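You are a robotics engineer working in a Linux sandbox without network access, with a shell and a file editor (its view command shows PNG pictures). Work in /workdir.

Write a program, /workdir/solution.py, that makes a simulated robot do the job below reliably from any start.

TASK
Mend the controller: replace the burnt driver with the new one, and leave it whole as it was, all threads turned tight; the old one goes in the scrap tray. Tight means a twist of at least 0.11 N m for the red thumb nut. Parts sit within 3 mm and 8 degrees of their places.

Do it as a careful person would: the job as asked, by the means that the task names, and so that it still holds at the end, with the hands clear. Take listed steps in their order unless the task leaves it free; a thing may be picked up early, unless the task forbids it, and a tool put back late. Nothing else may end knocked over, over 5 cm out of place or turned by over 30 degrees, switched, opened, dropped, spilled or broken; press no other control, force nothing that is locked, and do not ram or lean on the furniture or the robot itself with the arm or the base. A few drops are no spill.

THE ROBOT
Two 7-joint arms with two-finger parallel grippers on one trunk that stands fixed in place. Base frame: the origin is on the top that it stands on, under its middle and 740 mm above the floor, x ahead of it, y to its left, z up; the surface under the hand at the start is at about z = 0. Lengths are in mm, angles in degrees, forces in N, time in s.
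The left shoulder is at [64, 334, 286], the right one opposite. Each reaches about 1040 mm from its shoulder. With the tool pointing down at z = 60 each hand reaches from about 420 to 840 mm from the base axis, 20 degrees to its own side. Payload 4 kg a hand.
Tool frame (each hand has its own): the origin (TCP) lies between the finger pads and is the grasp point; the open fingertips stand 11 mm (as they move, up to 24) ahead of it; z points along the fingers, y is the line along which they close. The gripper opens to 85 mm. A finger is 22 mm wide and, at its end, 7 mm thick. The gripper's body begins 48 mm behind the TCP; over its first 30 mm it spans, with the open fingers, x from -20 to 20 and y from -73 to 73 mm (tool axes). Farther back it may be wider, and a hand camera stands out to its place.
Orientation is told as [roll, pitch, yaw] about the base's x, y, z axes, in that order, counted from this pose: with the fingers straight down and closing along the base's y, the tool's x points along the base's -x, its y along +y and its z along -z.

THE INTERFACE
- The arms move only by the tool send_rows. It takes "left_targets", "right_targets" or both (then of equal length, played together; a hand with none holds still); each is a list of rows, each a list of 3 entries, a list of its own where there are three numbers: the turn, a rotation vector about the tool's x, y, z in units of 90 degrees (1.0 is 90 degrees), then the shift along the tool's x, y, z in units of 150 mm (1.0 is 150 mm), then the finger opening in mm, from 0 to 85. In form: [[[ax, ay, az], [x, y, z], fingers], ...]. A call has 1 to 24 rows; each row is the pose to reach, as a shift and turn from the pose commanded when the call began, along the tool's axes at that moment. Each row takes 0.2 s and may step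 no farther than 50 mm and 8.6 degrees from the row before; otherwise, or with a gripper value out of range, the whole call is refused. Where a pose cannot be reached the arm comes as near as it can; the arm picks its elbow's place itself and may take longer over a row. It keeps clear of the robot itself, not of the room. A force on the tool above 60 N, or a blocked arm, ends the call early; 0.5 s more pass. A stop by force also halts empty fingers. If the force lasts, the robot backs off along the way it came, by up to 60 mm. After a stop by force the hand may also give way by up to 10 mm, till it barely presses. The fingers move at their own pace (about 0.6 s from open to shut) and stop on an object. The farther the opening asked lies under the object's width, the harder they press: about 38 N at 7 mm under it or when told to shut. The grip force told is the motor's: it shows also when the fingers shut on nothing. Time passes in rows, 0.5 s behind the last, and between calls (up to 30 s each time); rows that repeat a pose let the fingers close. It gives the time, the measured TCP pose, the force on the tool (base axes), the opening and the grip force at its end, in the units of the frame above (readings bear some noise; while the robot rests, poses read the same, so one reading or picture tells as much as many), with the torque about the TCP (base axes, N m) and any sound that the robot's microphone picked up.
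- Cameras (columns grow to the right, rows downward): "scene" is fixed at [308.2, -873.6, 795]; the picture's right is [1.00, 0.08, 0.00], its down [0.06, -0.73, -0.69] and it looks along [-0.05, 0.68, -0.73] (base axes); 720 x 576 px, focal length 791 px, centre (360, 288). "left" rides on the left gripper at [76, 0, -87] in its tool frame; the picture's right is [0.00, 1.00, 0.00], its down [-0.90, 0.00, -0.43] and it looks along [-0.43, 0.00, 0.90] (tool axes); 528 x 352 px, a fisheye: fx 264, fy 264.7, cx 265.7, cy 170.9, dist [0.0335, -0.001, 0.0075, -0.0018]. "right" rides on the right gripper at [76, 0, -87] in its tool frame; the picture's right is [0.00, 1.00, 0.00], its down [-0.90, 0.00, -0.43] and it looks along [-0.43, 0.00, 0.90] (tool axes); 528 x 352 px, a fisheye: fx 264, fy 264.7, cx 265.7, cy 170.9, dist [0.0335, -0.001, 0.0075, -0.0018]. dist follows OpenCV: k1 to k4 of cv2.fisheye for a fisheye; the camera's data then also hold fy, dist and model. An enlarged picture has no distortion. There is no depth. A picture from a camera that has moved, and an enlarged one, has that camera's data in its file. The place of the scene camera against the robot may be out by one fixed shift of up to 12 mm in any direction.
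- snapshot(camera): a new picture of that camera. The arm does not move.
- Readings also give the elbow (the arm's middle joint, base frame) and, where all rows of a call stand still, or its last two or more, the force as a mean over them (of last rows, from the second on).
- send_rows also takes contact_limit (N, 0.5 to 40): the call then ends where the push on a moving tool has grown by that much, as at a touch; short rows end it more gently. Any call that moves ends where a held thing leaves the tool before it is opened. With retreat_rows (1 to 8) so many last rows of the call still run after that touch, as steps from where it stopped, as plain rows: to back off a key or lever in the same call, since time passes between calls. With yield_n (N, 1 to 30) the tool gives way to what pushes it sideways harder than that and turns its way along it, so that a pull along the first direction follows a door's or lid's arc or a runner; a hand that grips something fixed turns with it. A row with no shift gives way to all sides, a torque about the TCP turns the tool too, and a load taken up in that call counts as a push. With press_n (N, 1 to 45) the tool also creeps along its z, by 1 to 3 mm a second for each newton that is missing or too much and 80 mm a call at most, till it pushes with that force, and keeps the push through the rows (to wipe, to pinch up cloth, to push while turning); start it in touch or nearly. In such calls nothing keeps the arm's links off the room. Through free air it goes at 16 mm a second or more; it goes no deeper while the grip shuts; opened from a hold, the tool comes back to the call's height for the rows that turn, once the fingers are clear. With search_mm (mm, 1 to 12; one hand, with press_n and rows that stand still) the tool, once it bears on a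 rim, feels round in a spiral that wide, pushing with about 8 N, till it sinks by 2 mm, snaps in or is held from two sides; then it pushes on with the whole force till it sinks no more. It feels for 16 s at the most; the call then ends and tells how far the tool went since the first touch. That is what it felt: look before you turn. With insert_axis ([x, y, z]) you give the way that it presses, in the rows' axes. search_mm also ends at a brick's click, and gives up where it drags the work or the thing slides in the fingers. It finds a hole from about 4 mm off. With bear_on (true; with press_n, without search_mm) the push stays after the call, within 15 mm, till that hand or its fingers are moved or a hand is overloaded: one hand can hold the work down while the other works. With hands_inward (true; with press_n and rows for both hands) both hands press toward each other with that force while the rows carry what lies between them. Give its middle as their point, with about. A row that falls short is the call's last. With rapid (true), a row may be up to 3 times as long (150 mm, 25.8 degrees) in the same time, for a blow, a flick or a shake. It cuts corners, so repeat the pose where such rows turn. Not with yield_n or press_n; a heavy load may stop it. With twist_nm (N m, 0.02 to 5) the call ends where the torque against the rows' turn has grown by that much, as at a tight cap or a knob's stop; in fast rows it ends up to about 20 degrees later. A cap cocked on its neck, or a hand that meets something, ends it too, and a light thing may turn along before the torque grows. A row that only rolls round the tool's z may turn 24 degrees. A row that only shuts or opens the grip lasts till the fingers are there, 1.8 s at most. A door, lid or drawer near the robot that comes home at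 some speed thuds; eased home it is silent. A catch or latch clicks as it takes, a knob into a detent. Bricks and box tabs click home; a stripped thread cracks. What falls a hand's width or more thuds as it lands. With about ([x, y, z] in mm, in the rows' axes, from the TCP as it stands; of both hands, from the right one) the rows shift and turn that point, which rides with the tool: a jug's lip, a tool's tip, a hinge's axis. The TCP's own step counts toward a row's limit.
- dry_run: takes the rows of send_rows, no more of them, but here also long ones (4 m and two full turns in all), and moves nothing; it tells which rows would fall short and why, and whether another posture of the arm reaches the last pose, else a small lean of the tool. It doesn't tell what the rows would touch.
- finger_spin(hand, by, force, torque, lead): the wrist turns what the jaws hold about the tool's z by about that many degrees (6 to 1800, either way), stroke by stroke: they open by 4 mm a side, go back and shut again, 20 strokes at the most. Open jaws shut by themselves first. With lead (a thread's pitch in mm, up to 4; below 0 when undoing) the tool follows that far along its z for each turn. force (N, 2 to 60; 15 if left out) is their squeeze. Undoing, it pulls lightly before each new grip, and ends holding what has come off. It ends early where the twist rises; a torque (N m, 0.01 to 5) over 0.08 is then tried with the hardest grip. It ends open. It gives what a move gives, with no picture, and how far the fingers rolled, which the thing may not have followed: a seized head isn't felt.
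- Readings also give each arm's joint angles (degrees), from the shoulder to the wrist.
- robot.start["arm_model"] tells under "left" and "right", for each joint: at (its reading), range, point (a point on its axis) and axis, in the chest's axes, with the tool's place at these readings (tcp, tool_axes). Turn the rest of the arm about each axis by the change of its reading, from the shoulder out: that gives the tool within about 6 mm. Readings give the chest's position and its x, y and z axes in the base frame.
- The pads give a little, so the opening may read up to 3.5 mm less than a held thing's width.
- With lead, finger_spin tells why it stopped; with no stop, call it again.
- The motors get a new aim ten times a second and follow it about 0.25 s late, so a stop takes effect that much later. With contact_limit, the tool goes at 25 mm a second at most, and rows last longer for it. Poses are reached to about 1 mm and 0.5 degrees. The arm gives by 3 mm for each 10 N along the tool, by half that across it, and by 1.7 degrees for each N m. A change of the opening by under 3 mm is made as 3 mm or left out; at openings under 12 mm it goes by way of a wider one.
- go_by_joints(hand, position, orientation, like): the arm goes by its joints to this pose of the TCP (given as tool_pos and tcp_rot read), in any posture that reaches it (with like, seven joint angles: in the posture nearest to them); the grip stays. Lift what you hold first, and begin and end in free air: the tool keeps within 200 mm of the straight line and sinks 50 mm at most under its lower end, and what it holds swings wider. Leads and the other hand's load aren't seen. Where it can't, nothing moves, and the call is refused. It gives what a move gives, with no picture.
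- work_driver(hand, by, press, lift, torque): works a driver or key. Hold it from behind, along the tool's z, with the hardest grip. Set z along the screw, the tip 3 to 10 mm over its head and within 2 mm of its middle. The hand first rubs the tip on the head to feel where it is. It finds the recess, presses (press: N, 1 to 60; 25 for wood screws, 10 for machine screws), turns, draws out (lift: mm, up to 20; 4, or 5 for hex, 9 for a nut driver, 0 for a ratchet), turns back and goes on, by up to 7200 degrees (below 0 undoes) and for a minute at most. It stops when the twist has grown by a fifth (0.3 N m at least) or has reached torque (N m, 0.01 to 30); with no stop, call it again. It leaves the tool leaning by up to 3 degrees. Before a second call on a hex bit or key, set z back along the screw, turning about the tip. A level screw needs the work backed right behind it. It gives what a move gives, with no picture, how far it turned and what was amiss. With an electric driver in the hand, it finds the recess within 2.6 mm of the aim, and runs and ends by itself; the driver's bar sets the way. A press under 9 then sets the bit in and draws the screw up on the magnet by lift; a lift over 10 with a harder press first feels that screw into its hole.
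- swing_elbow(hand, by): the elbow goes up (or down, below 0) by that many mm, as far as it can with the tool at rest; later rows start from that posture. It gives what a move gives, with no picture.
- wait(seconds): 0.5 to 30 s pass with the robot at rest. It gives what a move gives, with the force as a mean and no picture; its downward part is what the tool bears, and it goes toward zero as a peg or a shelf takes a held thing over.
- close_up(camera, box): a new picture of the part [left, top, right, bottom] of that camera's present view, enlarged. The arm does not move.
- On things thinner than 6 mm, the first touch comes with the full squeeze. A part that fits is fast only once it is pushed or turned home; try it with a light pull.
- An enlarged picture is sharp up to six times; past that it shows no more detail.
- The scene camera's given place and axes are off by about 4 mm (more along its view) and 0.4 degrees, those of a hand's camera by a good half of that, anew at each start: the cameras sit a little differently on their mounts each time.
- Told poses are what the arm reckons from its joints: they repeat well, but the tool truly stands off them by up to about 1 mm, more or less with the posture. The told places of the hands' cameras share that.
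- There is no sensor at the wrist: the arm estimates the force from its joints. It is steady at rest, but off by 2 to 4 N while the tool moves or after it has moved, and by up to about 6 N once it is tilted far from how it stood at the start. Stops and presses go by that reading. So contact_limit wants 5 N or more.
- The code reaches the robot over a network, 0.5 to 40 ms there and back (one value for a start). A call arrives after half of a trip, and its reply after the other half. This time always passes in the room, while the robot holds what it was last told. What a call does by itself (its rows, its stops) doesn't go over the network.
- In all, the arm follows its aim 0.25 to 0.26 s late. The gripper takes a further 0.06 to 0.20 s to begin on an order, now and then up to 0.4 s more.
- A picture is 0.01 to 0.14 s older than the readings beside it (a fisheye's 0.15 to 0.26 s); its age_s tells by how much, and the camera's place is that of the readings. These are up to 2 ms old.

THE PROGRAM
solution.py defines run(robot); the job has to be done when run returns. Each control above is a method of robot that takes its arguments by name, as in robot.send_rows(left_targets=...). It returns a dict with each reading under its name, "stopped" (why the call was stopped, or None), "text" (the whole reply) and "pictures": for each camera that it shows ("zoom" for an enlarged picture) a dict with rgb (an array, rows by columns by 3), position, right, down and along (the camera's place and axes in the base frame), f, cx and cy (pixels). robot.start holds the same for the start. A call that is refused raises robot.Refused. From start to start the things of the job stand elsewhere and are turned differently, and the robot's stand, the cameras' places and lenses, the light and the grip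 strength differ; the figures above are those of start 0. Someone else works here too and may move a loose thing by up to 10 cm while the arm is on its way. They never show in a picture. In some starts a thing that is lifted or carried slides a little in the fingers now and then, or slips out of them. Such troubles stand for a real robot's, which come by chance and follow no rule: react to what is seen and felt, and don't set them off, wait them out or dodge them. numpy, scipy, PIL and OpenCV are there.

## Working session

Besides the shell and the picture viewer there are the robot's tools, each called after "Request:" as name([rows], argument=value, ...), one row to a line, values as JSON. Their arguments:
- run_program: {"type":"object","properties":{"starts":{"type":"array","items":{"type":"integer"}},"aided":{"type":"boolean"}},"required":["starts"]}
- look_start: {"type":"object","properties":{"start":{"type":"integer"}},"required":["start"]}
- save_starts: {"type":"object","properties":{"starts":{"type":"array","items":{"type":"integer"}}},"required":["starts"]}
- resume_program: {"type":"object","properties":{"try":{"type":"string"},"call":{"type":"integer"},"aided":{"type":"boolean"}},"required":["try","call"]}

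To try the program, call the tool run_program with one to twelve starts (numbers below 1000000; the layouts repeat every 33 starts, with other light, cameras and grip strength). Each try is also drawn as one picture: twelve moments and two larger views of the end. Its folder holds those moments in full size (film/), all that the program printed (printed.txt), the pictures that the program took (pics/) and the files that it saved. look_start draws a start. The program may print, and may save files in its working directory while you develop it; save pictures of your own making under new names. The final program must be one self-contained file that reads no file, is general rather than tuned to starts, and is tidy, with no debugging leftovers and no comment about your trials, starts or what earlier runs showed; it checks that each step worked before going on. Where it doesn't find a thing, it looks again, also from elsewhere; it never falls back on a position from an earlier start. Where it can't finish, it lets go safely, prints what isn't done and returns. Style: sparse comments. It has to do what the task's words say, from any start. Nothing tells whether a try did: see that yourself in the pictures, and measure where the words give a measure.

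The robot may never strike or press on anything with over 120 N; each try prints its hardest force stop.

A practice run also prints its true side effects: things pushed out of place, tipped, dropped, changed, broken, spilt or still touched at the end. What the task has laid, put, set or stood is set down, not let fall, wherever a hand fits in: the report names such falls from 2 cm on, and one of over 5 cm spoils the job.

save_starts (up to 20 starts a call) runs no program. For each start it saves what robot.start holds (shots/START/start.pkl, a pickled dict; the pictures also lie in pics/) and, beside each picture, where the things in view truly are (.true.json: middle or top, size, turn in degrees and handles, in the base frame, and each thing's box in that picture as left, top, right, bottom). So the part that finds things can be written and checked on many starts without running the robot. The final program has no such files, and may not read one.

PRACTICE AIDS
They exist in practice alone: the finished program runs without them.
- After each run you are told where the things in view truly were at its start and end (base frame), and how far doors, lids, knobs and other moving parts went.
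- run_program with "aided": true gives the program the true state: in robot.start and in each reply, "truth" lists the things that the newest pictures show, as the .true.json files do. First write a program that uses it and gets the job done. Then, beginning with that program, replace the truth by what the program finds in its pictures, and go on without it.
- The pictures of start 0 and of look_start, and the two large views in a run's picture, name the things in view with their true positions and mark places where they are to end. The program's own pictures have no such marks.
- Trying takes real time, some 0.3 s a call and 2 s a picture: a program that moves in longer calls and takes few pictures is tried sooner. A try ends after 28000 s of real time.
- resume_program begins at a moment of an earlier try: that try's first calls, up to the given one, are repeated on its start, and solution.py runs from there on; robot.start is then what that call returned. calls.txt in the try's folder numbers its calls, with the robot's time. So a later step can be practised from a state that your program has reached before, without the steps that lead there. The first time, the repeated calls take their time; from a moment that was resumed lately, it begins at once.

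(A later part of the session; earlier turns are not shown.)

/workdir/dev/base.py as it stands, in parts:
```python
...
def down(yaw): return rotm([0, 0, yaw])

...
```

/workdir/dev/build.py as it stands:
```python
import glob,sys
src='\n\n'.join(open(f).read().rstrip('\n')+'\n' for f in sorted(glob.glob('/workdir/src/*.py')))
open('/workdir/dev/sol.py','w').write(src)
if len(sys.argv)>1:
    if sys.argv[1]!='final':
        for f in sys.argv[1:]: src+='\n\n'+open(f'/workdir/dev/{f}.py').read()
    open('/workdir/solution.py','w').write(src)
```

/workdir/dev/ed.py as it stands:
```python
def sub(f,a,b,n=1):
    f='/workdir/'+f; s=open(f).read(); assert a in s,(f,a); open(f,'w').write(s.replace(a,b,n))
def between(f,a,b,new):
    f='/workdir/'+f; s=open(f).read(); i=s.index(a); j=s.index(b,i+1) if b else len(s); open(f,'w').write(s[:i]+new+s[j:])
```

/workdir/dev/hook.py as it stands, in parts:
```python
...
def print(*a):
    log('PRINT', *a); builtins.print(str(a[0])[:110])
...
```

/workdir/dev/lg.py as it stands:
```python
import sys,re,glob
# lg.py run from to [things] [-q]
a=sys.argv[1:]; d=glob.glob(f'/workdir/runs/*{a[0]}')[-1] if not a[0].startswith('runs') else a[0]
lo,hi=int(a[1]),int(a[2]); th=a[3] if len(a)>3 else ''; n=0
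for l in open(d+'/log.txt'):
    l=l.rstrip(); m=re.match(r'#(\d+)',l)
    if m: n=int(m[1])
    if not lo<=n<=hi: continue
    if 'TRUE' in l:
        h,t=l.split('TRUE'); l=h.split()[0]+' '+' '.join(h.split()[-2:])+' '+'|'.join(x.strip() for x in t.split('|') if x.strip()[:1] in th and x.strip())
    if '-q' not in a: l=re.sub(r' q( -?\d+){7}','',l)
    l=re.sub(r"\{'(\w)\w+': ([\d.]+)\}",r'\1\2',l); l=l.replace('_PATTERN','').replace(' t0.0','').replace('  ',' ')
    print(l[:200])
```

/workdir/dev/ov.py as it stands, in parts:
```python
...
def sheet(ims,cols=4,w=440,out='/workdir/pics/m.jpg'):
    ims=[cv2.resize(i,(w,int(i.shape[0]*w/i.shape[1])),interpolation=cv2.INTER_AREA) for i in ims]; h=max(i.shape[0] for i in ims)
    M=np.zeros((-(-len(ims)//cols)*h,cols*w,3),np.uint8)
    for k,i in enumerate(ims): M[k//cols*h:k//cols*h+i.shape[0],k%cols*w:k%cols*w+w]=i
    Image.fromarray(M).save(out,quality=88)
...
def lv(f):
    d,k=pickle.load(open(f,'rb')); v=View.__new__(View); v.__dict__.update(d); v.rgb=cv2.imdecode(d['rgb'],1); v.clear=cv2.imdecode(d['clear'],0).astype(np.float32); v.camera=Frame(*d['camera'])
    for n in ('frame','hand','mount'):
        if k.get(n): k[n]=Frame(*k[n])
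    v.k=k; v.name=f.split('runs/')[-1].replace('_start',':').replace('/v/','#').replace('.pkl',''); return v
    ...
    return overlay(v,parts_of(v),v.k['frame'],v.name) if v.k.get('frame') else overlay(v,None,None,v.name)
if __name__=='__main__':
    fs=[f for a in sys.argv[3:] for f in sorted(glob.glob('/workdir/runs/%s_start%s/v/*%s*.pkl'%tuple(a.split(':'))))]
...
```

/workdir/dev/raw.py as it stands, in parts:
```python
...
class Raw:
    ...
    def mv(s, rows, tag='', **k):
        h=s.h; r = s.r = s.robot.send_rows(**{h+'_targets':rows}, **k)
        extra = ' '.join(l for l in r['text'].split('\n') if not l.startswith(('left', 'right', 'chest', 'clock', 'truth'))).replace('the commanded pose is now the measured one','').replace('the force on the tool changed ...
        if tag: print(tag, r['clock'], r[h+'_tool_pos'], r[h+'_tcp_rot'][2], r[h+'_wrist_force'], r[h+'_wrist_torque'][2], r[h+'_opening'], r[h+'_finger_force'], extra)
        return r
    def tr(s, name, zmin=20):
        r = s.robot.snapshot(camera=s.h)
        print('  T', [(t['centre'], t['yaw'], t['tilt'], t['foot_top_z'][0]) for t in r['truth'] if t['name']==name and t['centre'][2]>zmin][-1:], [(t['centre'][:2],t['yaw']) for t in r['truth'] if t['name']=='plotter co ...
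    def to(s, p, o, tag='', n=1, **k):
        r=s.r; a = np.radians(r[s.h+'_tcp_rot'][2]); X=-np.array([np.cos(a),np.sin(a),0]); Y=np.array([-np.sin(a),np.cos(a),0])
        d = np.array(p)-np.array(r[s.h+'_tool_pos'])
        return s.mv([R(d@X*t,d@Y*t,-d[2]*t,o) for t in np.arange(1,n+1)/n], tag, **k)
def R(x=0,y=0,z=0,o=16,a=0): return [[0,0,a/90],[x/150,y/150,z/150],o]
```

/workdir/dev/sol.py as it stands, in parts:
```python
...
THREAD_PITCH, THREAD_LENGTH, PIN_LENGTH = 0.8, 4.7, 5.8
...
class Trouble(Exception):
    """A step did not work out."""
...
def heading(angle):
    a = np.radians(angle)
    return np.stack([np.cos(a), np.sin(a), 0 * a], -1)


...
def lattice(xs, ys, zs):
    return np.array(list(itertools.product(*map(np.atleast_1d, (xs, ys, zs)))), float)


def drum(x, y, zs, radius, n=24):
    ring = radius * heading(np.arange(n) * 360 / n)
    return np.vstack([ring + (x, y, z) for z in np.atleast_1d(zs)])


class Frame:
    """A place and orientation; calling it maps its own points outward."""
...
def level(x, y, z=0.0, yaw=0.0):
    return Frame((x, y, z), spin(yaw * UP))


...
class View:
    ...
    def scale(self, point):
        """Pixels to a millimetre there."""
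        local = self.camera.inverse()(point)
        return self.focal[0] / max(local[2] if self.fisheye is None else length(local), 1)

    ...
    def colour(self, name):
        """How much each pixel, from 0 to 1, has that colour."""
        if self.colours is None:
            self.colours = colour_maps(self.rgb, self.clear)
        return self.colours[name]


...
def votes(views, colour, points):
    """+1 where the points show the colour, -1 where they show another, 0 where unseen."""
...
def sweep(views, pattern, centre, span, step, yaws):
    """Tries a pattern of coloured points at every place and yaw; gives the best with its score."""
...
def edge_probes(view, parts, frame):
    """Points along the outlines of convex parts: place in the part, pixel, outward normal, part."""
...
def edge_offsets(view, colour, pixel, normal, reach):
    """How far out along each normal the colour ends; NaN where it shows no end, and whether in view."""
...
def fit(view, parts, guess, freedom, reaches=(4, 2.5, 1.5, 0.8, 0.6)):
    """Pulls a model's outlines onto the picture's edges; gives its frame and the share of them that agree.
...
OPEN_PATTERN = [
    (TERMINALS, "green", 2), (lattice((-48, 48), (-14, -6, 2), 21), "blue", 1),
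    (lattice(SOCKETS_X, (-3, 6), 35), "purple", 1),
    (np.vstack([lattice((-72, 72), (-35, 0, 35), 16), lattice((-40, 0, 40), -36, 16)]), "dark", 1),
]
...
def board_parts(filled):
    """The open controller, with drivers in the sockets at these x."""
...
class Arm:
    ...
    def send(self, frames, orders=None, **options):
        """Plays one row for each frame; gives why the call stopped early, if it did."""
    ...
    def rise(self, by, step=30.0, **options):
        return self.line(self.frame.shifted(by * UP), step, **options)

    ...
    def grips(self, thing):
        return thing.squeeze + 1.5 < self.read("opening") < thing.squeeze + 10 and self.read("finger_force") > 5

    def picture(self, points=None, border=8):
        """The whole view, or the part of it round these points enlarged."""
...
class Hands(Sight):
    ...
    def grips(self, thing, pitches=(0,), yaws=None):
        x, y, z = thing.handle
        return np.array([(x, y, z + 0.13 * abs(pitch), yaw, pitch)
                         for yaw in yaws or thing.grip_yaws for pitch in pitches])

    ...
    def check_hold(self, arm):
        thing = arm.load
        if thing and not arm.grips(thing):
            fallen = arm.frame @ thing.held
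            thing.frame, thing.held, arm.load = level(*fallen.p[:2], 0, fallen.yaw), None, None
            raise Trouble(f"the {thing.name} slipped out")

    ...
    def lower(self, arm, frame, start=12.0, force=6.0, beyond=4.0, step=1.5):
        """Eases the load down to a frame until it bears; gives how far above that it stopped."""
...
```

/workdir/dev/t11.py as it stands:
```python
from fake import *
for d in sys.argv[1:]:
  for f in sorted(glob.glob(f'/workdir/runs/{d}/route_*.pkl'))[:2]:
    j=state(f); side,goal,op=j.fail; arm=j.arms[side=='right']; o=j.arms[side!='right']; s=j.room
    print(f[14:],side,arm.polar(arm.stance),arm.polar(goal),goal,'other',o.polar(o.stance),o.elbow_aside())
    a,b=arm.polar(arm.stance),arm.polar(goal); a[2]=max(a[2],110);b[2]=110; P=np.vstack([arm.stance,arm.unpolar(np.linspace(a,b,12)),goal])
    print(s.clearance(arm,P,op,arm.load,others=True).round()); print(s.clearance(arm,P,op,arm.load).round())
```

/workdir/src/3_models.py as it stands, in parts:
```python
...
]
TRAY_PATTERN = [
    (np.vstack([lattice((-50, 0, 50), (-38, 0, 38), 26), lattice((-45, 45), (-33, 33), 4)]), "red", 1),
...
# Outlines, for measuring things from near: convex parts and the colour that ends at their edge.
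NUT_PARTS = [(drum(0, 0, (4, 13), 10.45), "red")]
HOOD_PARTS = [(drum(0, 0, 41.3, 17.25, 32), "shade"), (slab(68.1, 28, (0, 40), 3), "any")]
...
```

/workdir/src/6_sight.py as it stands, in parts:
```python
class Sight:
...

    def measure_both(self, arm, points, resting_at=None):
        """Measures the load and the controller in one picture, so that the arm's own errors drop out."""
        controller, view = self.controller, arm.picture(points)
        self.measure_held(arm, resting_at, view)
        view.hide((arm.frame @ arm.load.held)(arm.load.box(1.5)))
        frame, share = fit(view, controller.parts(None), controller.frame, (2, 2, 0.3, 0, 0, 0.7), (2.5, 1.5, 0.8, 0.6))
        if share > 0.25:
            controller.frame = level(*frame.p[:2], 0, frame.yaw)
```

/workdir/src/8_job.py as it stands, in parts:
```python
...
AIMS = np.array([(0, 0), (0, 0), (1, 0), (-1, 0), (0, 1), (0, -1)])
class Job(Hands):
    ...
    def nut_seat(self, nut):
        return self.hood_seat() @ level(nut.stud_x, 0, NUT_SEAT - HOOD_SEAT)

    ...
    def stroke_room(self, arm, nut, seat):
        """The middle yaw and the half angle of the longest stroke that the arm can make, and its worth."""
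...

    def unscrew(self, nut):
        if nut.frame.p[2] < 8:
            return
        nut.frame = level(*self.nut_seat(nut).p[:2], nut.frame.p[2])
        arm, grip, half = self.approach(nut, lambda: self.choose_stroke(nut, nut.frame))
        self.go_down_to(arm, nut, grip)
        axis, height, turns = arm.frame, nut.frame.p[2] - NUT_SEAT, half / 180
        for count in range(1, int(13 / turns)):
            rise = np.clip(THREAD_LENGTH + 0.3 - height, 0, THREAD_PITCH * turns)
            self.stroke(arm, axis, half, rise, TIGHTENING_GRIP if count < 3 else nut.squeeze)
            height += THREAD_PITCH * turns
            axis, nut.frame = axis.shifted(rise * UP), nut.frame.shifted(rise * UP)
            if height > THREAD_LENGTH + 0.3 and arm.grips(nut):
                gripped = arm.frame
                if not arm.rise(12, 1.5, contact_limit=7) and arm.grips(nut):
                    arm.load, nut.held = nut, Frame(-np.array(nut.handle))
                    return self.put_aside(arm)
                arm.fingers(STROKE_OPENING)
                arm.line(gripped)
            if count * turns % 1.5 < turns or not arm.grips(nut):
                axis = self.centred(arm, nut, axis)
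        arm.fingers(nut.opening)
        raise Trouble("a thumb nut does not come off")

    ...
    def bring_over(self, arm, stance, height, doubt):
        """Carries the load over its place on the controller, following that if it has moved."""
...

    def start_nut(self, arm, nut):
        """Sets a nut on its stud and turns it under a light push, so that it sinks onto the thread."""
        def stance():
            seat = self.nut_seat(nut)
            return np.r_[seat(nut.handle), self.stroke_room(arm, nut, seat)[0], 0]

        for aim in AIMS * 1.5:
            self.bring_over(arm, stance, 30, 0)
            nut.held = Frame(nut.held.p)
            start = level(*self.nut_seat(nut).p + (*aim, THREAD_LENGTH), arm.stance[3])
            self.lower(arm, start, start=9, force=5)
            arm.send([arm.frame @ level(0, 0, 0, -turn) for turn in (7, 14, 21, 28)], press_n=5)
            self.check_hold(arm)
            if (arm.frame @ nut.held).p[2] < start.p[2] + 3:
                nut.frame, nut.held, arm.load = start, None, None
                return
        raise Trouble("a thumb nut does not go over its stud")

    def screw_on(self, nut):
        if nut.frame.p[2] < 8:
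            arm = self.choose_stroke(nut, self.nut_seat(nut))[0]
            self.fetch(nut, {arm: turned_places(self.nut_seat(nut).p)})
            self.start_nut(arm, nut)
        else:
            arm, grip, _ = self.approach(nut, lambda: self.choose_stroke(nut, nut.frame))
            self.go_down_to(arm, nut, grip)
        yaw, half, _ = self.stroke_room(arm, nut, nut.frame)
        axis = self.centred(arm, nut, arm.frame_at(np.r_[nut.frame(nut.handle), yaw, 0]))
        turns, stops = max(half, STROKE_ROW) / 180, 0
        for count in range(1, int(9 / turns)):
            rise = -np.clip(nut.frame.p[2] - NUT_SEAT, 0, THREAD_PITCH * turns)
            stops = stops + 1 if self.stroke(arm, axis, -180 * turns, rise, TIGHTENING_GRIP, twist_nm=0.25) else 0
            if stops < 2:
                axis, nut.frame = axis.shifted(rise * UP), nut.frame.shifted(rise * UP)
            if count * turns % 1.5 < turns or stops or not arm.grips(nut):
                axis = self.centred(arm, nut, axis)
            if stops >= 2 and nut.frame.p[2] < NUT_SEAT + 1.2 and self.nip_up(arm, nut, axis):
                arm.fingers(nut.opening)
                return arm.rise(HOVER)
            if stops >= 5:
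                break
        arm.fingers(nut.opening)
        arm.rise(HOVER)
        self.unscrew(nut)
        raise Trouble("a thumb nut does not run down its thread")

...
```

```bash
cd /workdir && grep 'screw_on/start_nut' runs/024_start22/log.txt runs/023_start18/log.txt | cut -c1-120; python3 dev/lg.py 023_start18 186 200 N | cut -c1-170; cat dev/t9.py | head -30
```

```text
runs/024_start22/log.txt:#187 t368.0 screw_on/start_nut l4 {'press_n': 5} p 180.4 -231.2 89.1 r 0.1 0.2 151.2 F -2.6 0.7
runs/023_start18/log.txt:#193 t392.8 screw_on/start_nut l4 {'press_n': 5} p 301.3 -251.7 87.6 r -0.1 -0.2 82.1 F 0.1 1.3
runs/023_start18/log.txt:#280 t539.1 screw_on/start_nut l4 {'press_n': 5} p 245.3 -157.9 91.3 r -0.1 0.3 80.4 F -0.7 -0.
runs/023_start18/log.txt:#286 t545.2 screw_on/start_nut l4 {'press_n': 5} p 246.0 -157.7 91.4 r -0.2 -0.1 80.5 F 0.8 -0.
runs/023_start18/log.txt:#292 t551.4 screw_on/start_nut l4 {'press_n': 5} p 246.9 -157.6 91.2 r 0.0 -0.1 80.1 F -1.2 1.1
runs/023_start18/log.txt:#298 t557.8 screw_on/start_nut l4 {'press_n': 5} p 244.4 -157.8 91.4 r -0.2 0.4 80.7 F 0.5 1.6 
runs/023_start18/log.txt:#304 t564.1 screw_on/start_nut l4 {'press_n': 5} p 244.4 -155.3 89.8 r 0.1 -0.4 80.0 F 0.5 4.3 
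#186 t385.4 grasp/fingers l1 p 151.7 -90.5 26.9 r 0.3 0.2 114.9 F 0.0 0.7 1.1 Tz 0.0 o20.9 g16.7
#187 close_up left N 367 -323 7 y77 t0|N 151 -89 7 y56 t0
  HELD thumb nut True -1.2 1.1 6.5 -45.0 -0.0 share 0.96 err 1.2 1.2 -0.5 tt0
#188 t388.4 travel/follow l11 p 302.2 -251.6 114.0 r 0.1 0.2 110.0 F 0.5 0.2 0.5 Tz 0.05 o20.9 g16.6
#189 close_up left N 367 -323 7 y77 t0|N 302 -250 94 y51 t0
  match HOODED 268.9 -215.5 0.0 y-46.5 0.33
  MEASURE controller True 273.4 -202.9 0.0 y-59.7 share 0.79
#190 close_up left N 367 -323 7 y77 t0|N 302 -250 94 y51 t0
  HELD thumb nut True -1.3 1.3 6.7 -45.0 -0.4 share 0.98 err 0.2 0.4 -0.2 tt0
#191 t389.4 start_nut/lower l1 p 301.4 -252.2 95.5 r -0.2 0.1 110.0 F 1.3 1.3 2.1 Tz 0.04 o20.9 g17.2
#192 t391.4 start_nut/lower l9 c5 p 301.9 -251.9 90.4 r -0.3 0.0 110.0 F 1.1 1.5 2.0 Tz 0.06 o20.9 g16.5 STOP stopped in row 8 (left hand): the force on the tool changed 
  lower short 3.0
#193 t392.8 screw_on/start_nut l4 p5 p 301.3 -251.7 87.6 r -0.1 -0.2 82.1 F 0.1 1.3 -0.5 Tz 0.14 o20.9 g17.0
#194 t393.8 centred/fingers l1 p 301.4 -252.0 87.0 r -0.1 -0.2 82.2 F 0.9 0.0 1.3 Tz 0.09 o28.9 g0.1
#195 close_up left N 367 -323 7 y77 t0|N 302 -250 68 y23 t0
  spot thumb nut 301.5 -248.7 60.7 y110.0
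  MEASURE thumb nut True 301.5 -249.1 60.7 y110.0 share 1.00
#196 t394.6 screw_on/centred l1 p 301.8 -249.5 87.0 r -0.1 -0.2 82.2 F 1.1 -0.4 0.5 Tz 0.15 o28.9 g0.1
#197 t397.5 screw_on/stroke l8 p 302.3 -249.9 87.3 r 0.3 0.0 177.5 F 2.0 -1.7 0.1 Tz -0.02 o20.9 g35.1
#198 t399.8 screw_on/stroke l6 t0.25 p 301.1 -250.6 87.1 r -0.3 0.2 42.4 F -0.9 -1.6 0.6 Tz -0.19 o20.9 g35.3
#199 t403.3 screw_on/stroke l9 p 301.1 -250.2 86.7 r 0.0 0.1 177.3 F 0.3 -0.8 1.0 Tz -0.08 o20.9 g27.9
#200 t406.6 screw_on/stroke l6 t0.25 p 301.7 -250.0 87.1 r -0.2 0.1 42.2 F -1.2 -3.5 1.2 Tz 0.15 o20.9 g27.9
  swivel 26
from ov import *
fs=sorted(glob.glob('/workdir/runs/021_*/v/*hood.pkl')+glob.glob('/workdir/runs/017_*/v/*hood.pkl')+glob.glob('/workdir/runs/021_*/v/*controller.pkl'))
V=[lv(f) for f in fs]; V=[v for v in V if (v.k['ok'] or 'held' in v.k['kind']) and '7#0168' not in v.name]
for v in V:
    if v.k['kind']=='controller': v.k['frame']=v.k['frame'].shifted(16*UP)
def oct(x,y,z,c=3): return np.vstack([lattice((c-x,x-c),(-y,y),z),lattice((-x,x),(c-y,y-c),z)])
def pf(x,f,v):
    on=abs(v.k['frame'].p[2]-16)<3
    holes=[(drum(s*56,0,40,x[0]),None if on else 'shade') for s in (-1,1)]
    return holes+[(drum(0,0,x[1],x[2],32),'shade'),(np.vstack([oct(x[3],x[6],40),oct(x[4],x[5],0)]),'any')]
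x,F=bundle([(v,v.k['frame']) for v in V],pf,[3.1,40.6,17.9,68,68,28,28],[.3,1,1,.2,.5,.5,.05],[3,3,3,.7,.7,2],names='hole fanz fanr hx bx by hy')
E=[];S=[]
for v,f in zip(V,F):
    t=[t for t in v.truth if t['name']=='fan hood'][0]; h=v.k['hand']; E.append((f(20*UP)-t['centre'])@h.R); S.append(fit(v,pf(x,f,v),f,[.01]*6,(.6,))[1])
print(np.mean(E,0),np.std(E,0),np.abs(E).max(0),np.sort(S).round(2))
for fz in (.05,1.5):
  E=[];S=[]
  for v in V:
    t=[t for t in v.truth if t['name']=='fan hood'][0]; h=v.k['hand']
    for d in ((2,0),(-2,0),(0,2)):
        g=level(*t['centre'][:2],t['centre'][2]-20,v.k['frame'].yaw)@level(*d,0,1); f,s=fit(v,pf(x,g,v),g,(5,5,fz,.3,.3,10)); E.append((f(20*UP)-t['centre'])@h.R); S.append(s)
  print(fz,np.mean(E,0),np.std(E,0),np.abs(E).max(0),np.percentile(S,(0,10,50)))
fs=sorted(glob.glob('/workdir/runs/021_*/v/*controlleropen.pkl')+glob.glob('/workdir/runs/017_start27/v/*controlleropen.pkl'))
V=[v for v in map(lv,fs) if v.k['ok']]
def pb(x,f,v):
    filled=v.k['filled']
    drivers=[(part+(a,0,DRIVER_SEAT),None) for a in filled for part in (HEAT_SINK,DRIVER_BOARD,TRIMMER)]
    sockets=[(lattice((a-12,a+12),(-14,14),(21,30)),None) for a in SOCKETS_X]+[(drum(a,0,(21,66),3,8),None) for a in (-56,56)]
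    dots=[(drum(a,x[0],x[1],x[2],16),'yellow') for a in SOCKETS_X]
    term=[(lattice((a-x[3],a+x[3]),(x[4],x[5]),(x[6],x[7])),'green') for a in SOCKETS_X]
```

```bash
cd /workdir && cat dev/raw.py > solution.py && cat >> solution.py <<'EOF'
def run(robot):
    s=Raw(robot,'left'); N='red thumb nut'
    s.tr(N)
    s.mv([R(z=-k) for k in range(1,8)],'pull',contact_limit=5); s.tr(N)
    s.to((301.5,-251,87.5),16,'back',n=3,contact_limit=5)
    s.mv([R(a=a) for a in (7,14,21,28,35,42)],'turn',press_n=5); s.tr(N)
    s.mv([R(z=-k) for k in range(1,8)],'pull',contact_limit=5); s.tr(N)
    s.to((301.5,-251,87.5),16,'back',n=3,contact_limit=5)
    s.mv([R(a=a) for a in (7,14,21,28,35,42)],'turn',press_n=5); s.tr(N)
    s.mv([R(z=-k) for k in range(1,8)],'pull',contact_limit=5); s.tr(N)
EOF
```

```text
(no output)
```

Request:
resume_program(try="023_start18", call=193, aided=true)

```text
start 18: the program ran to its end; ended at 404 s after 13 calls; force stops 0; side effects: ctl nut is still touched; picture: runs/025_start18/film.png
truly, at the start (base frame, mm): plotter controller middle [276.0, -201.0, 33.0], turned -59.0 degrees; fan hood middle [276.0, -201.0, 36.0], turned -59.0 degrees; driver middle [458.0, -424.0, 11.0], turned -5.0 degrees; red thumb nut middle [247.0, -153.0, 63.0], turned -59.0 degrees; red thumb nut middle [306.0, -249.0, 63.0], turned -59.0 degrees; scrap tray top [192.0, -351.0, 4.0], turned 130.0 degrees; leaflet middle [419.0, -28.0, 133.0], turned -56.0 degrees; spares holder middle [325.0, -474.0, 6.0], turned -45.0 degrees; scrap tray middle [192.0, -351.0, 14.0], turned 130.0 degrees
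truly, at the end (base frame, mm): plotter controller middle [274.0, -202.0, 33.0], turned -60.0 degrees; fan hood middle [273.0, -202.0, 36.0], turned -60.0 degrees; red thumb nut middle [367.0, -323.0, 7.0], turned 77.0 degrees; red thumb nut middle [302.0, -250.0, 67.0], turned -61.0 degrees; burnt driver middle [184.0, -353.0, 15.0], turned -60.0 degrees; scrap tray top [192.0, -351.0, 4.0], turned 130.0 degrees; scrap tray middle [192.0, -351.0, 14.0], turned 130.0 degrees; spares holder middle [325.0, -474.0, 6.0], turned -45.0 degrees; leaflet middle [419.0, -28.0, 133.0], turned -56.0 degrees
  T [([302.0, -250.0, 68.0], 23.0, 0, 61.0)] [([274.0, -202.0], -60.0)]
pull 394.4 [301.3, -251.7, 87.5] 82.2 [0.3, 1.2, -0.7] 0.16 20.9 17.1 stopped in row 5 (left hand): F; the commanded pose now lies on the row's line, as far along as the tool got
  T [([302.0, -250.0, 68.0], 23.0, 0, 61.0)] [([274.0, -202.0], -60.0)]
back 395.5 [301.3, -251.7, 87.5] 82.2 [0.3, 1.0, -0.1] 0.14 20.9 16.6 
turn 397.3 [300.4, -251.3, 87.5] 40.1 [-0.3, 1.7, 2.8] 0.12 20.9 16.7 
  T [([302.0, -250.0, 68.0], -19.0, 0, 61.0)] [([274.0, -202.0], -60.0)]
pull 399.0 [300.4, -251.2, 87.5] 40.2 [-1.2, 0.4, -1.0] 0.11 20.9 17.1 stopped in row 6 (left hand): F; the commanded pose now lies on the row's line, as far along as the tool got
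  T [([302.0, -250.0, 68.0], -19.0, 0, 61.0)] [([274.0, -202.0], -60.0)]
back 400.2 [300.5, -251.2, 87.5] 40.1 [-2.3, 0.7, -1.1] 0.12 20.9 17.4 
turn 402.0 [300.5, -250.6, 87.4] -1.8 [-6.3, 4.5, 4.0] 0.12 20.9 17.2 
  T [([302.0, -250.0, 67.0], -61.0, 0, 61.0)] [([274.0, -202.0], -60.0)]
pull 403.9 [300.7, -250.5, 87.4] -2.0 [-2.5, 1.5, 1.7] 0.23 20.9 16.9 stopped in row 7 (left hand): F; the commanded pose now lies on the row's line, as far along as the tool got
  T [([302.0, -250.0, 67.0], -61.0, 0, 61.0)] [([274.0, -202.0], -60.0)]
```

```bash
cd /workdir && cat > /tmp/e2.py <<'EOF'
import sys; sys.path.insert(0,'/workdir/dev')
from ed import *
between('src/8_job.py','    def start_nut(','    def screw_on(','''    def start_nut(self, arm, nut):
        """Turns a nut onto its stud under a light push, and keeps hold of it until it stands a light pull."""
        def stance():
            seat = self.nut_seat(nut)
            return np.r_[seat(nut.handle), self.stroke_room(arm, nut, seat)[0], 0]

        for aim in AIMS * 1.5:
            self.bring_over(arm, stance, 30, 0)
            nut.held = Frame(nut.held.p)
            start = level(*self.find_stud(arm, self.nut_seat(nut)) + (*aim, THREAD_LENGTH), arm.stance[3])
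            self.lower(arm, start, start=9, force=5)
            for stir, turns in ((0, range(7, 29, 7)), (1.2, range(3, 43, 3))):
                stirred = [stir * heading(10 * turn) * (turn < turns[-1]) for turn in turns]
                arm.send([arm.frame @ level(*shift, -turn) for shift, turn in zip(stirred, turns)], press_n=5)
                self.check_hold(arm)
                if (arm.frame @ nut.held).p[2] < start.p[2] + 1:
                    break
            if self.holds_fast(arm, nut, 5):
                nut.frame, nut.held, arm.load = start, None, None
                return
        raise Trouble("a thumb nut does not go over its stud")

''')
sub('src/8_job.py','''    def unscrew(self, nut):''','''    def holds_fast(self, arm, nut, force):
        """Tries to lift a gripped nut; tells whether its thread keeps it down."""
        height = arm.frame.p[2]
        return arm.rise(12, 1.5, contact_limit=force) and arm.grips(nut) and arm.frame.p[2] < height + 4

    def unscrew(self, nut):''')
sub('src/6_sight.py','''    def measure_both(''','''    def find_stud(self, arm, seat):
        """A stud hardly shows against the hood, but the dark gap round it does."""
        view = arm.picture(seat(lattice((-15, 15), (-15, 15), 0)))
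        hole, score = sweep([view], STUD_GAP_PATTERN, seat.p, 6, 0.2, [arm.frame.yaw])
        return hole.p if score > 0.3 else seat.p

    def measure_both(''')
sub('src/3_models.py','TRAY_PATTERN = [','''STUD_GAP_PATTERN = [(r * heading(np.arange(70, 291, 11)), "light", weight) for r, weight in ((2.85, -1), (4.2, 1))]
TRAY_PATTERN = [''')
sub('src/3_models.py','drum(0, 0, (4, 13), 10.45)','drum(0, 0, (4.4, 13.4), 10.45)')
EOF
python3 /tmp/e2.py; for r in 024_start25 024_start28 024_start31 023_start13; do echo $r; awk '/^#/{n=$1} /PRINT|NOROUTE/{print n,$0}' runs/$r/log.txt | cut -c1-170; done; cd dev; python3 ../dev/build.py; python3 t11.py 024_start28
```

```text
024_start25
#160 PRINT put the hood back: the hood slipped out
#333 PRINT The controller is mended.
024_start28
#172    NOROUTE right 123.4 -87.0 75.4 -178.1 0.2 -> 294.0 -108.0 58.0 120.0 0.0 42.2 5.4 42.2 30.3
#172 PRINT put the hood back: the right arm has no clear way there
#172    NOROUTE right 123.4 -87.0 75.4 -178.1 0.2 -> 294.0 -108.0 58.0 -60.0 0.0 42.2 5.4 42.2 30.3
#172 PRINT put the hood back: the right arm has no clear way there
#345 PRINT The controller is mended.
024_start31
#142 PRINT find the burnt driver: the controller cannot be made out
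#170 PRINT put the burnt driver in the scrap tray: the fingers missed the burnt driver
#416 PRINT The controller is mended.
023_start13
#203 PRINT put the hood back: the hood does not go on
#315 PRINT tighten the first thumb nut: the fingers missed the thumb nut
#407 PRINT The controller is mended.
024_start28/route_172.pkl right [ 75.36 251.23  75.4  -73.46   0.25] [ 43.5  322.68  58.    76.5    0.  ] [ 294. -108.   58.  -60.    0.] other [-50.   529.99 370.61  69.28   0.05] (np.float64(14.43170591962271), np.float64(36.3471351405148))
[ 42.  49.  54.  60.  64.  64.  63.  50.  38.  26.  14.   0. -12.   5.]
[42. 49. 54. 60. 64. 64. 64. 64. 64. 64. 64. 63. 55. 30.]
```

```bash
cd /workdir && python3 dev/lg.py 024_start25 155 166 H | cut -c1-170; echo; python3 dev/lg.py 024_start28 158 173 H | cut -c1-150; grep -h NOROUTE runs/024_start28/log.txt | wc -l
```

```text
#155 close_up right H 348 0 20 y-100 t0
  match HOOD 348.0 -1.5 0.0 y77.0 0.85
  MEASURE hood True 347.8 -0.7 0.0 y79.6 share 0.97
#156 t333.0 fetch/go_down_to r1 p 348.0 -0.2 69.1 r -0.1 -0.1 -100.1 F -1.2 1.8 0.5 Tz -0.04 o78.8 g0.1
#157 t334.9 fetch/go_down_to r7 c9 p 347.7 -0.6 42.1 r -0.1 -0.2 -100.1 F -1.0 1.6 0.5 Tz 0.04 o78.8 g0.1
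#158 t336.1 grasp/fingers r1 p 347.9 -0.6 42.4 r -0.1 -0.1 -100.6 F -1.2 1.4 0.1 Tz 0.04 o55.9 g19.6
#159 close_up right H 348 0 20 y-100 t0
  HELD hood True -0.3 0.0 21.9 -180.4 0.3 share 0.95 err 0.4 0.0 0.1 tt0
#160 t338.1 travel/follow r9 p 321.3 64.5 130.4 r 0.0 -0.1 -124.7 F -2.1 2.4 0.7 Tz -0.05 o50.0 g0.0 STOP stopped in row 8 (right hand): the held thing left the tool; the
PRINT put the hood back: the hood slipped out
  grip hood right 0.0 0.0 25.1 180.0 24.0 False
#161 t339.9 travel/follow r6 p 317.0 57.4 79.8 r 0.2 23.9 -124.3 F -0.4 0.7 0.5 Tz -0.03 o78.0 g0.0
#162 close_up right H 336 37 20 y-114 t0
  match HOOD 333.4 36.6 0.0 y60.7 0.81
  MEASURE hood True 336.3 37.4 0.0 y66.0 share 0.98
  grip hood right 0.0 0.0 22.0 180.0 0.0 True
#163 t342.3 travel/follow r8 p 336.2 37.8 77.3 r -0.2 0.0 -114.0 F -0.8 -0.1 1.2 Tz -0.01 o78.0 g0.1
#164 close_up right H 336 37 20 y-114 t0
  match HOOD 333.3 37.4 0.0 y66.0 0.89
  MEASURE hood True 336.7 37.3 0.0 y66.0 share 0.94
#165 t343.2 fetch/go_down_to r1 p 336.4 37.4 68.9 r -0.2 0.1 -114.0 F -2.3 0.7 1.8 Tz 0.02 o78.0 g0.1
#166 t345.1 fetch/go_down_to r7 c9 p 336.6 37.3 42.1 r -0.2 0.1 -114.0 F -0.8 1.7 0.4 Tz -0.07 o78.0 g0.1

#158 t314.0 fit_spare/rise r16 c27 p 125.8 -86.5 67.4 r 0.0 0.3 -178.2 F 1.0 -0.7 0.8 Tz -0.12 o13.9 g31.6 STOP stopped in row 7 (right hand): the for
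#159 t314.9 fit_spare/rise r1 p 126.3 -86.9 70.5 r -0.1 -0.1 -178.3 F 0.5 -0.1 -2.0 Tz -0.07 o13.9 g31.7
#160 t315.6 touch_socket/lower r1 p 125.0 -87.5 75.1 r -0.1 -0.2 -178.8 F -0.2 0.5 -2.3 Tz -0.06 o13.9 g31.5
#161 t317.3 touch_socket/lower r10 c5 p 123.9 -87.4 68.8 r -0.1 -0.2 -178.7 F 0.4 0.3 -1.0 Tz -0.02 o13.9 g31.5 STOP stopped in row 6 (right hand): th
  lower short 1.0
#162 close_up right H 293 -108 20 y-60 t0
  HELD new driver True 1.7 2.5 20.0 -179.9 0.2 share 0.66 err 0.8 -0.2 -1.2 tt1
#163 t318.1 touch_socket/lower r1 p 125.8 -85.9 70.2 r 0.4 0.3 -178.8 F -0.3 0.2 -1.6 Tz -0.05 o13.9 g32.3
#164 t319.5 touch_socket/lower r7 c5 p 125.8 -86.8 67.4 r 0.4 0.3 -178.8 F -0.1 0.2 -1.1 Tz -0.09 o13.9 g31.8 STOP stopped in row 4 (right hand): the 
  lower short -1.4
#165 close_up right H 293 -108 20 y-60 t0
  HELD new driver True 0.9 2.5 18.6 -179.9 0.2 share 0.98 err -0.0 0.5 -0.2 tt0
#166 t320.3 touch_socket/lower r1 p 123.8 -87.0 69.6 r -0.1 0.3 -178.2 F 0.4 0.1 -1.3 Tz -0.09 o13.9 g31.5
#167 t321.7 touch_socket/lower r7 c5 p 123.7 -86.6 67.2 r -0.1 0.3 -178.3 F 0.2 0.7 1.3 Tz -0.01 o13.9 g31.2 STOP stopped in row 4 (right hand): the f
  lower short -0.2
#168 close_up right H 293 -108 20 y-60 t0
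  HELD new driver True 0.8 2.6 18.4 -180.2 0.2 share 0.64 err -0.1 0.2 -0.2 tt1
  pins off -0.10 0.25 5.80
#169 t324.8 fit_spare/rise r16 c27 p 123.5 -86.8 59.3 r 0.0 0.3 -178.4 F 0.5 0.4 0.3 Tz 0.04 o13.9 g31.7 STOP stopped in row 12 (right hand): the forc
#170 t325.7 let_go/fingers r1 p 123.4 -86.9 59.2 r 0.0 0.3 -178.4 F 0.2 0.3 -0.2 Tz 0.07 o28.1 g0.1
#171 t326.6 let_go/rise r2 p 123.2 -87.4 95.5 r -0.3 0.2 -177.8 F 0.2 -0.1 -1.6 Tz -0.05 o28.1 g0.0
#172 close_up right H 293 -108 20 y-60 t0
  match OPEN 116.7 -87.9 0.0 y-1.5 0.61
  MEASURE controller True 122.9 -89.4 0.0 y1.6 share 0.93
===== put the hood back
  grip hood right 0.0 0.0 22.0 180.0 0.0 True
  NOROUTE right 123.4 -87.0 75.4 -178.1 0.2 -> 294.0 -108.0 58.0 120.0 0.0 42.2 5.4 42.2 30.3
  slow route 3.1
PRINT put the hood back: the right arm has no clear way there
  grip hood right 0.0 0.0 22.0 0.0 0.0 True
  NOROUTE right 123.4 -87.0 75.4 -178.1 0.2 -> 294.0 -108.0 58.0 -60.0 0.0 42.2 5.4 42.2 30.3
  slow route 4.6
PRINT put the hood back: the right arm has no clear way there
  grip hood left 0.0 0.0 22.0 180.0 0.0 True
#173 t337.4 travel/follow r11 p 309.5 -302.5 237.9 r -0.2 0.1 112.8 F 0.2 1.4 -1.2 Tz -0.09 o28.1 g0.1
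2
```

```bash
cd /workdir && python3 dev/lg.py 024_start31 108 122 C | cut -c1-130;  python3 dev/lg.py 024_start31 163 178 CB | cut -c1-130
```

```text
#108 t299.1 grasp/fingers l1 p 306.7 415.8 58.4 r 0.0 0.4 -117.3 F -3.0 0.8 1.1 Tz -0.05 o55.9 g22.5
#109 close_up left C 306 416 33 y-118 t0
  HELD hood True -0.1 0.0 21.1 -180.2 1.3 share 0.83 err -0.6 0.5 0.9 tt0
#110 t301.3 lift/rise l8 c30 p 307.2 415.8 82.0 r 0.0 0.4 -117.3 F -3.5 -0.8 -1.2 Tz -0.07 o55.9 g21.8
#111 snapshot scene C 306 416 33 y-118 t0
#112 t305.3 travel/follow l13 p 384.7 575.3 56.9 r 0.0 1.2 -60.1 F -1.4 -1.6 0.6 Tz 0.03 o55.9 g21.3
#113 t307.1 travel/raise_elbow l0 b250 p 384.8 575.3 57.3 r 0.0 1.3 -60.2 F -2.3 -0.7 0.4 Tz -0.07 o55.9 g21.6
#114 t307.8 set_down/lower l1 p 384.5 575.5 53.8 r 0.0 1.3 -60.2 F -3.0 -0.1 0.0 Tz 0.02 o55.9 g22.2
#115 t310.7 set_down/lower l14 c6.0 p 384.9 576.0 42.2 r 0.1 1.0 -60.2 F -2.1 0.1 1.4 Tz -0.07 o55.9 g21.5 STOP stopped in row 12 
  lower short 1.1
#116 t311.8 let_go/fingers l1 p 384.0 575.7 42.2 r 0.3 1.4 -60.2 F -2.3 0.4 1.3 Tz -0.11 o78.4 g0.0
#117 t312.7 let_go/rise l2 p 384.7 575.7 78.8 r 0.4 1.4 -60.2 F -2.2 -1.1 0.7 Tz -0.2 o78.4 g0.0
===== find the burnt driver
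#118 t315.3 travel/follow l10 p 306.9 371.2 130.2 r 0.0 0.0 -89.9 F -1.9 -0.8 0.5 Tz -0.1 o85.1 g0.0
#119 snapshot left C 306 416 33 y-118 t0
  match OPEN 340.7 544.8 0.0 y-96.4 0.07
#120 close_up left C 306 416 33 y-118 t0
  match OPEN 308.2 409.8 0.0 y60.6 -0.44
  MEASURE controller False 306.7 416.3 0.0 y62.6 share 0.40
#121 snapshot left C 306 416 33 y-118 t0
#122 snapshot scene C 306 416 33 y-118 t0
  match OPEN 301.7 419.3 0.0 y-117.4 0.53
#163 t355.2 travel/follow r9 p 208.7 111.6 184.0 r -0.2 10.3 46.4 F -1.0 -0.9 0.3 Tz -0.06 o28.1 g0.1
#164 t357.5 travel/follow r9 p 330.5 267.7 75.4 r -0.2 0.0 0.2 F -0.9 0.7 1.4 Tz -0.08 o28.1 g0.0
#165 close_up right C 306 416 33 y-118 t0|B 323 272 11 y179 t0
  spot burnt driver 328.8 270.1 0.0 y180.0
  MEASURE burnt driver True 330.3 271.3 0.0 y179.5 share 0.98
#166 t358.5 fetch/go_down_to r1 p 330.1 268.7 50.8 r 0.2 0.1 -0.6 F -1.0 -0.3 0.3 Tz -0.07 o28.1 g0.1
#167 t359.6 fetch/go_down_to r3 c9 p 330.2 268.3 38.2 r 0.2 0.1 -0.7 F -0.9 -0.7 2.1 Tz 0.15 o28.1 g0.0
#168 t360.7 grasp/fingers r1 p 330.0 268.6 38.5 r 0.2 0.1 -0.6 F -0.9 -0.7 2.2 Tz 0.16 o7.8 g0.0
#169 t361.9 grasp/fingers r1 p 330.0 268.5 38.5 r 0.2 0.1 -0.6 F -1.0 -0.7 2.1 Tz 0.13 o27.8 g0.0
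#170 t362.8 grasp/rise r2 p 330.2 268.3 74.8 r 0.3 0.1 -0.7 F -2.1 1.2 0.5 Tz -0.09 o27.8 g0.1
PRINT put the burnt driver in the scrap tray: the fingers missed the burnt driver
  grip burnt driver right 0.0 2.5 19.0 180.0 0.0 True
#171 t363.6 move/travel r1 p 330.0 268.4 74.4 r 0.2 0.1 -0.6 F -2.1 1.2 0.4 Tz -0.1 o27.8 g0.1
#172 close_up right C 306 416 33 y-118 t0|B 252 288 11 y167 t0
  spot burnt driver 361.5 290.5 0.0 y179.5
  MEASURE burnt driver False 330.3 271.3 0.0 y179.5 share 0.00
#173 t365.0 find_again/travel r4 p 330.1 268.4 169.6 r 0.2 0.1 -0.6 F -2.2 0.0 0.6 Tz 0.0 o27.8 g0.1
#174 snapshot right C 306 416 33 y-118 t0|B 252 288 11 y167 t0
#175 snapshot scene C 306 416 33 y-118 t0|B 252 288 11 y167 t0
  spot burnt driver 252.3 285.1 0.0 y179.5
  grip burnt driver right 0.0 2.5 19.0 180.0 0.0 True
#176 t367.0 travel/follow r6 p 252.7 282.9 74.3 r -0.1 0.1 -0.7 F -2.0 -0.4 1.8 Tz -0.06 o27.8 g0.1
#177 close_up right C 306 416 33 y-118 t0|B 252 288 11 y167 t0
  spot burnt driver 251.3 287.7 0.0 y179.5
  MEASURE burnt driver True 253.2 288.9 0.0 y166.8 share 0.96
  grip burnt driver right 0.0 2.5 19.0 180.0 0.0 True
#178 t368.9 travel/follow r6 p 252.1 287.1 75.5 r 0.1 -0.1 -13.0 F 0.0 -0.7 0.1 Tz -0.2 o27.8 g0.0
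```

```bash
cd /workdir && python3 dev/lg.py 024_start31 123 150 | grep -v '^#' | cut -c1-100 | tr '\n' ';'; python3 dev/ov.py 3 500 024:31:0119 024:31:0120 024:31:0122
```

```text
  match OPEN 340.7 544.8 0.0 y84.6 0.07;  match OPEN 298.7 414.3 0.0 y-114.4 0.31;  MEASURE controller False 301.7 419.3 0.0 y-117.4 share 0.21;  match OPEN 301.7 418.8 0.0 y-117.4 0.53;  match OPEN 367.2 535.3 0.0 y-120.4 0.06;  match OPEN 306.2 412.3 0.0 y-115.4 0.29;  MEASURE controller False 301.7 418.8 0.0 y-117.4 share 0.22;  match OPEN 301.7 418.8 0.0 y-117.4 0.53;  match OPEN 374.7 527.8 0.0 y-122.4 0.06;  match OPEN 300.2 413.8 0.0 y-114.4 0.30;  MEASURE controller False 301.7 418.8 0.0 y-117.4 share 0.23;  match OPEN 301.7 418.8 0.0 y-118.4 0.52;  match OPEN 342.7 545.8 0.0 y82.6 0.06;  match OPEN 307.7 415.3 0.0 y-116.4 0.37;  MEASURE controller False 301.7 418.8 0.0 y-118.4 share 0.21;  match OPEN 301.7 418.3 0.0 y-117.4 0.54;PRINT find the burnt driver: the controller cannot be made out;  match OPEN 307.7 416.3 0.0 y-116.4 0.41;  match OPEN 307.7 415.3 0.0 y-117.4 0.43;  MEASURE controller True 306.1 415.6 0.0 y-117.4 share 0.79;===== put the burnt driver in the scrap tray;  grip burnt driver left 0.0 2.5 19.0 0.0 0.0 False;  match OPEN 306.1 411.1 0.0 y-116.4 0.51;  MEASURE controller True 307.4 415.7 0.0 y-117.5 share 0.91;
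```

View /workdir/pics/m.jpg

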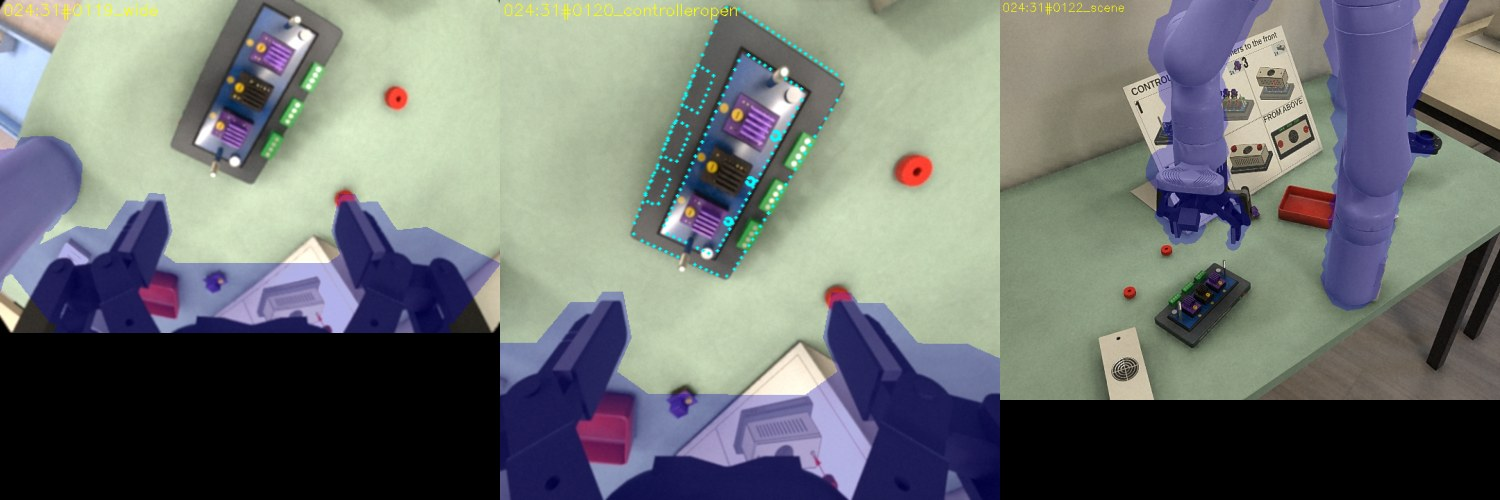

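```bash
cd /workdir/dev && cat > t16.py <<'EOF'
from ov import *
def ctl(v):
    t=[t for t in v.truth or [] if t['name']=='plotter controller']; return level(*t[0]['centre'][:2],0,t[0]['yaw']) if t else None
def views(pat='/workdir/runs/02[134]_*/v/*controlleropen.pkl'):
    for f in sorted(glob.glob(pat)):
        v=lv(f); c=ctl(v) or (v.k['frame'] if v.k['ok'] else None)
        if c: yield v,c
if __name__=='__main__':
  R=[]
  for v,c in views():
    P=board_parts(v.k['filled']); f,s=fit(v,P,c,(1,1,1,.3,.3,1),(1.5,.8,.6)); local,pix,nor,idx=edge_probes(v,P,f); sh=[]
    for col in ('yellow','green','blue','shade'):
        o=np.isin(idx,[k for k,p in enumerate(P) if p[1]==col])
        off,seen=edge_offsets(v,col,pix[o],nor[o],2) if o.any() else (np.zeros(0),np.zeros(0,bool)); sh.append((np.abs(off[seen])<max(.6*v.scale(f.p),1.3)).sum()/max(seen.sum(),1))
    R.append((s,v.name[:11],np.array([votes([v],col,f(p)).mean() for p,col,_ in OPEN_PATTERN]),np.array(sh)))
  print(len(R),np.mean([r[2] for r in R],0),np.mean([r[3] for r in R],0))
  for r in sorted(R,key=lambda r:r[0])[:9]+sorted(R,key=lambda r:r[2].sum())[5:14]: print('%.2f'%r[0],*r[1:])
EOF
python3 t16.py; python3 - <<'EOF'
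from ov import *
v=lv('/workdir/runs/024_start31/v/0120_controlleropen.pkl'); g=lambda c:np.repeat((np.clip(v.colour(c),0,1)*255).astype(np.uint8)[:320,120:400,None],3,2)
sheet([v.rgb[:320,120:400]]+[g(c) for c in ('green','blue','purple','dark','yellow')],6,250)
EOF
```

```text
132 [ 0.72 -0.28  0.51  0.56] [0.87 0.98 0.74 0.95]
0.31 023:13#0174 [0.17 0.33 1.   0.13] [0.   0.55 0.53 0.36]
0.63 024:24#0119 [ 0.88 -0.65  0.33  0.84] [0.   1.   0.48 0.93]
0.74 021:2#0196_ [ 1.   -0.35  1.    0.95] [0.   0.85 0.61 0.91]
0.76 024:31#0223 [ 1.   -0.89  1.    0.76] [0.   0.82 0.58 0.96]
0.76 024:25#0170 [ 1.   -0.4   1.    0.62] [0.   0.96 0.55 0.92]
0.76 023:19#0160 [1.   0.   1.   0.93] [0.   0.78 0.64 0.98]
0.77 024:22#0164 [1. 0. 1. 1.] [0.   0.89 0.64 0.89]
0.77 024:31#0130 [ 0.75 -0.92  0.33  0.81] [0.83 1.   0.39 0.91]
0.77 024:31#0135 [ 0.67 -0.9   0.33  0.84] [0.83 1.   0.39 0.9 ]
0.84 023:19#0140 [ 0.52 -0.02  0.    0.28] [1.   1.   0.52 0.87]
0.81 024:28#0112 [ 0.43 -0.65  0.33  0.66] [1.   1.   0.47 0.88]
0.89 021:4#0158_ [ 0.78 -0.5   0.    0.52] [1.   1.   0.65 0.93]
0.94 024:26#0121 [ 0.66 -0.47  0.33  0.29] [1.   1.   0.84 1.  ]
0.91 024:29#0119 [ 0.71 -0.67  0.33  0.43] [1.   1.   0.74 0.97]
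0.99 021:0#0119_ [ 0.78 -0.31  0.33  0.02] [1.   1.   0.96 1.  ]
0.79 024:31#0145 [ 0.55 -0.94  0.33  0.9 ] [0.81 1.   0.46 0.94]
0.96 023:18#0112 [ 0.78 -0.33  0.33  0.08] [0.97 1.   0.99 1.  ]
0.79 024:31#0125 [ 0.59 -0.96  0.33  0.92] [0.81 1.   0.44 0.94]
```

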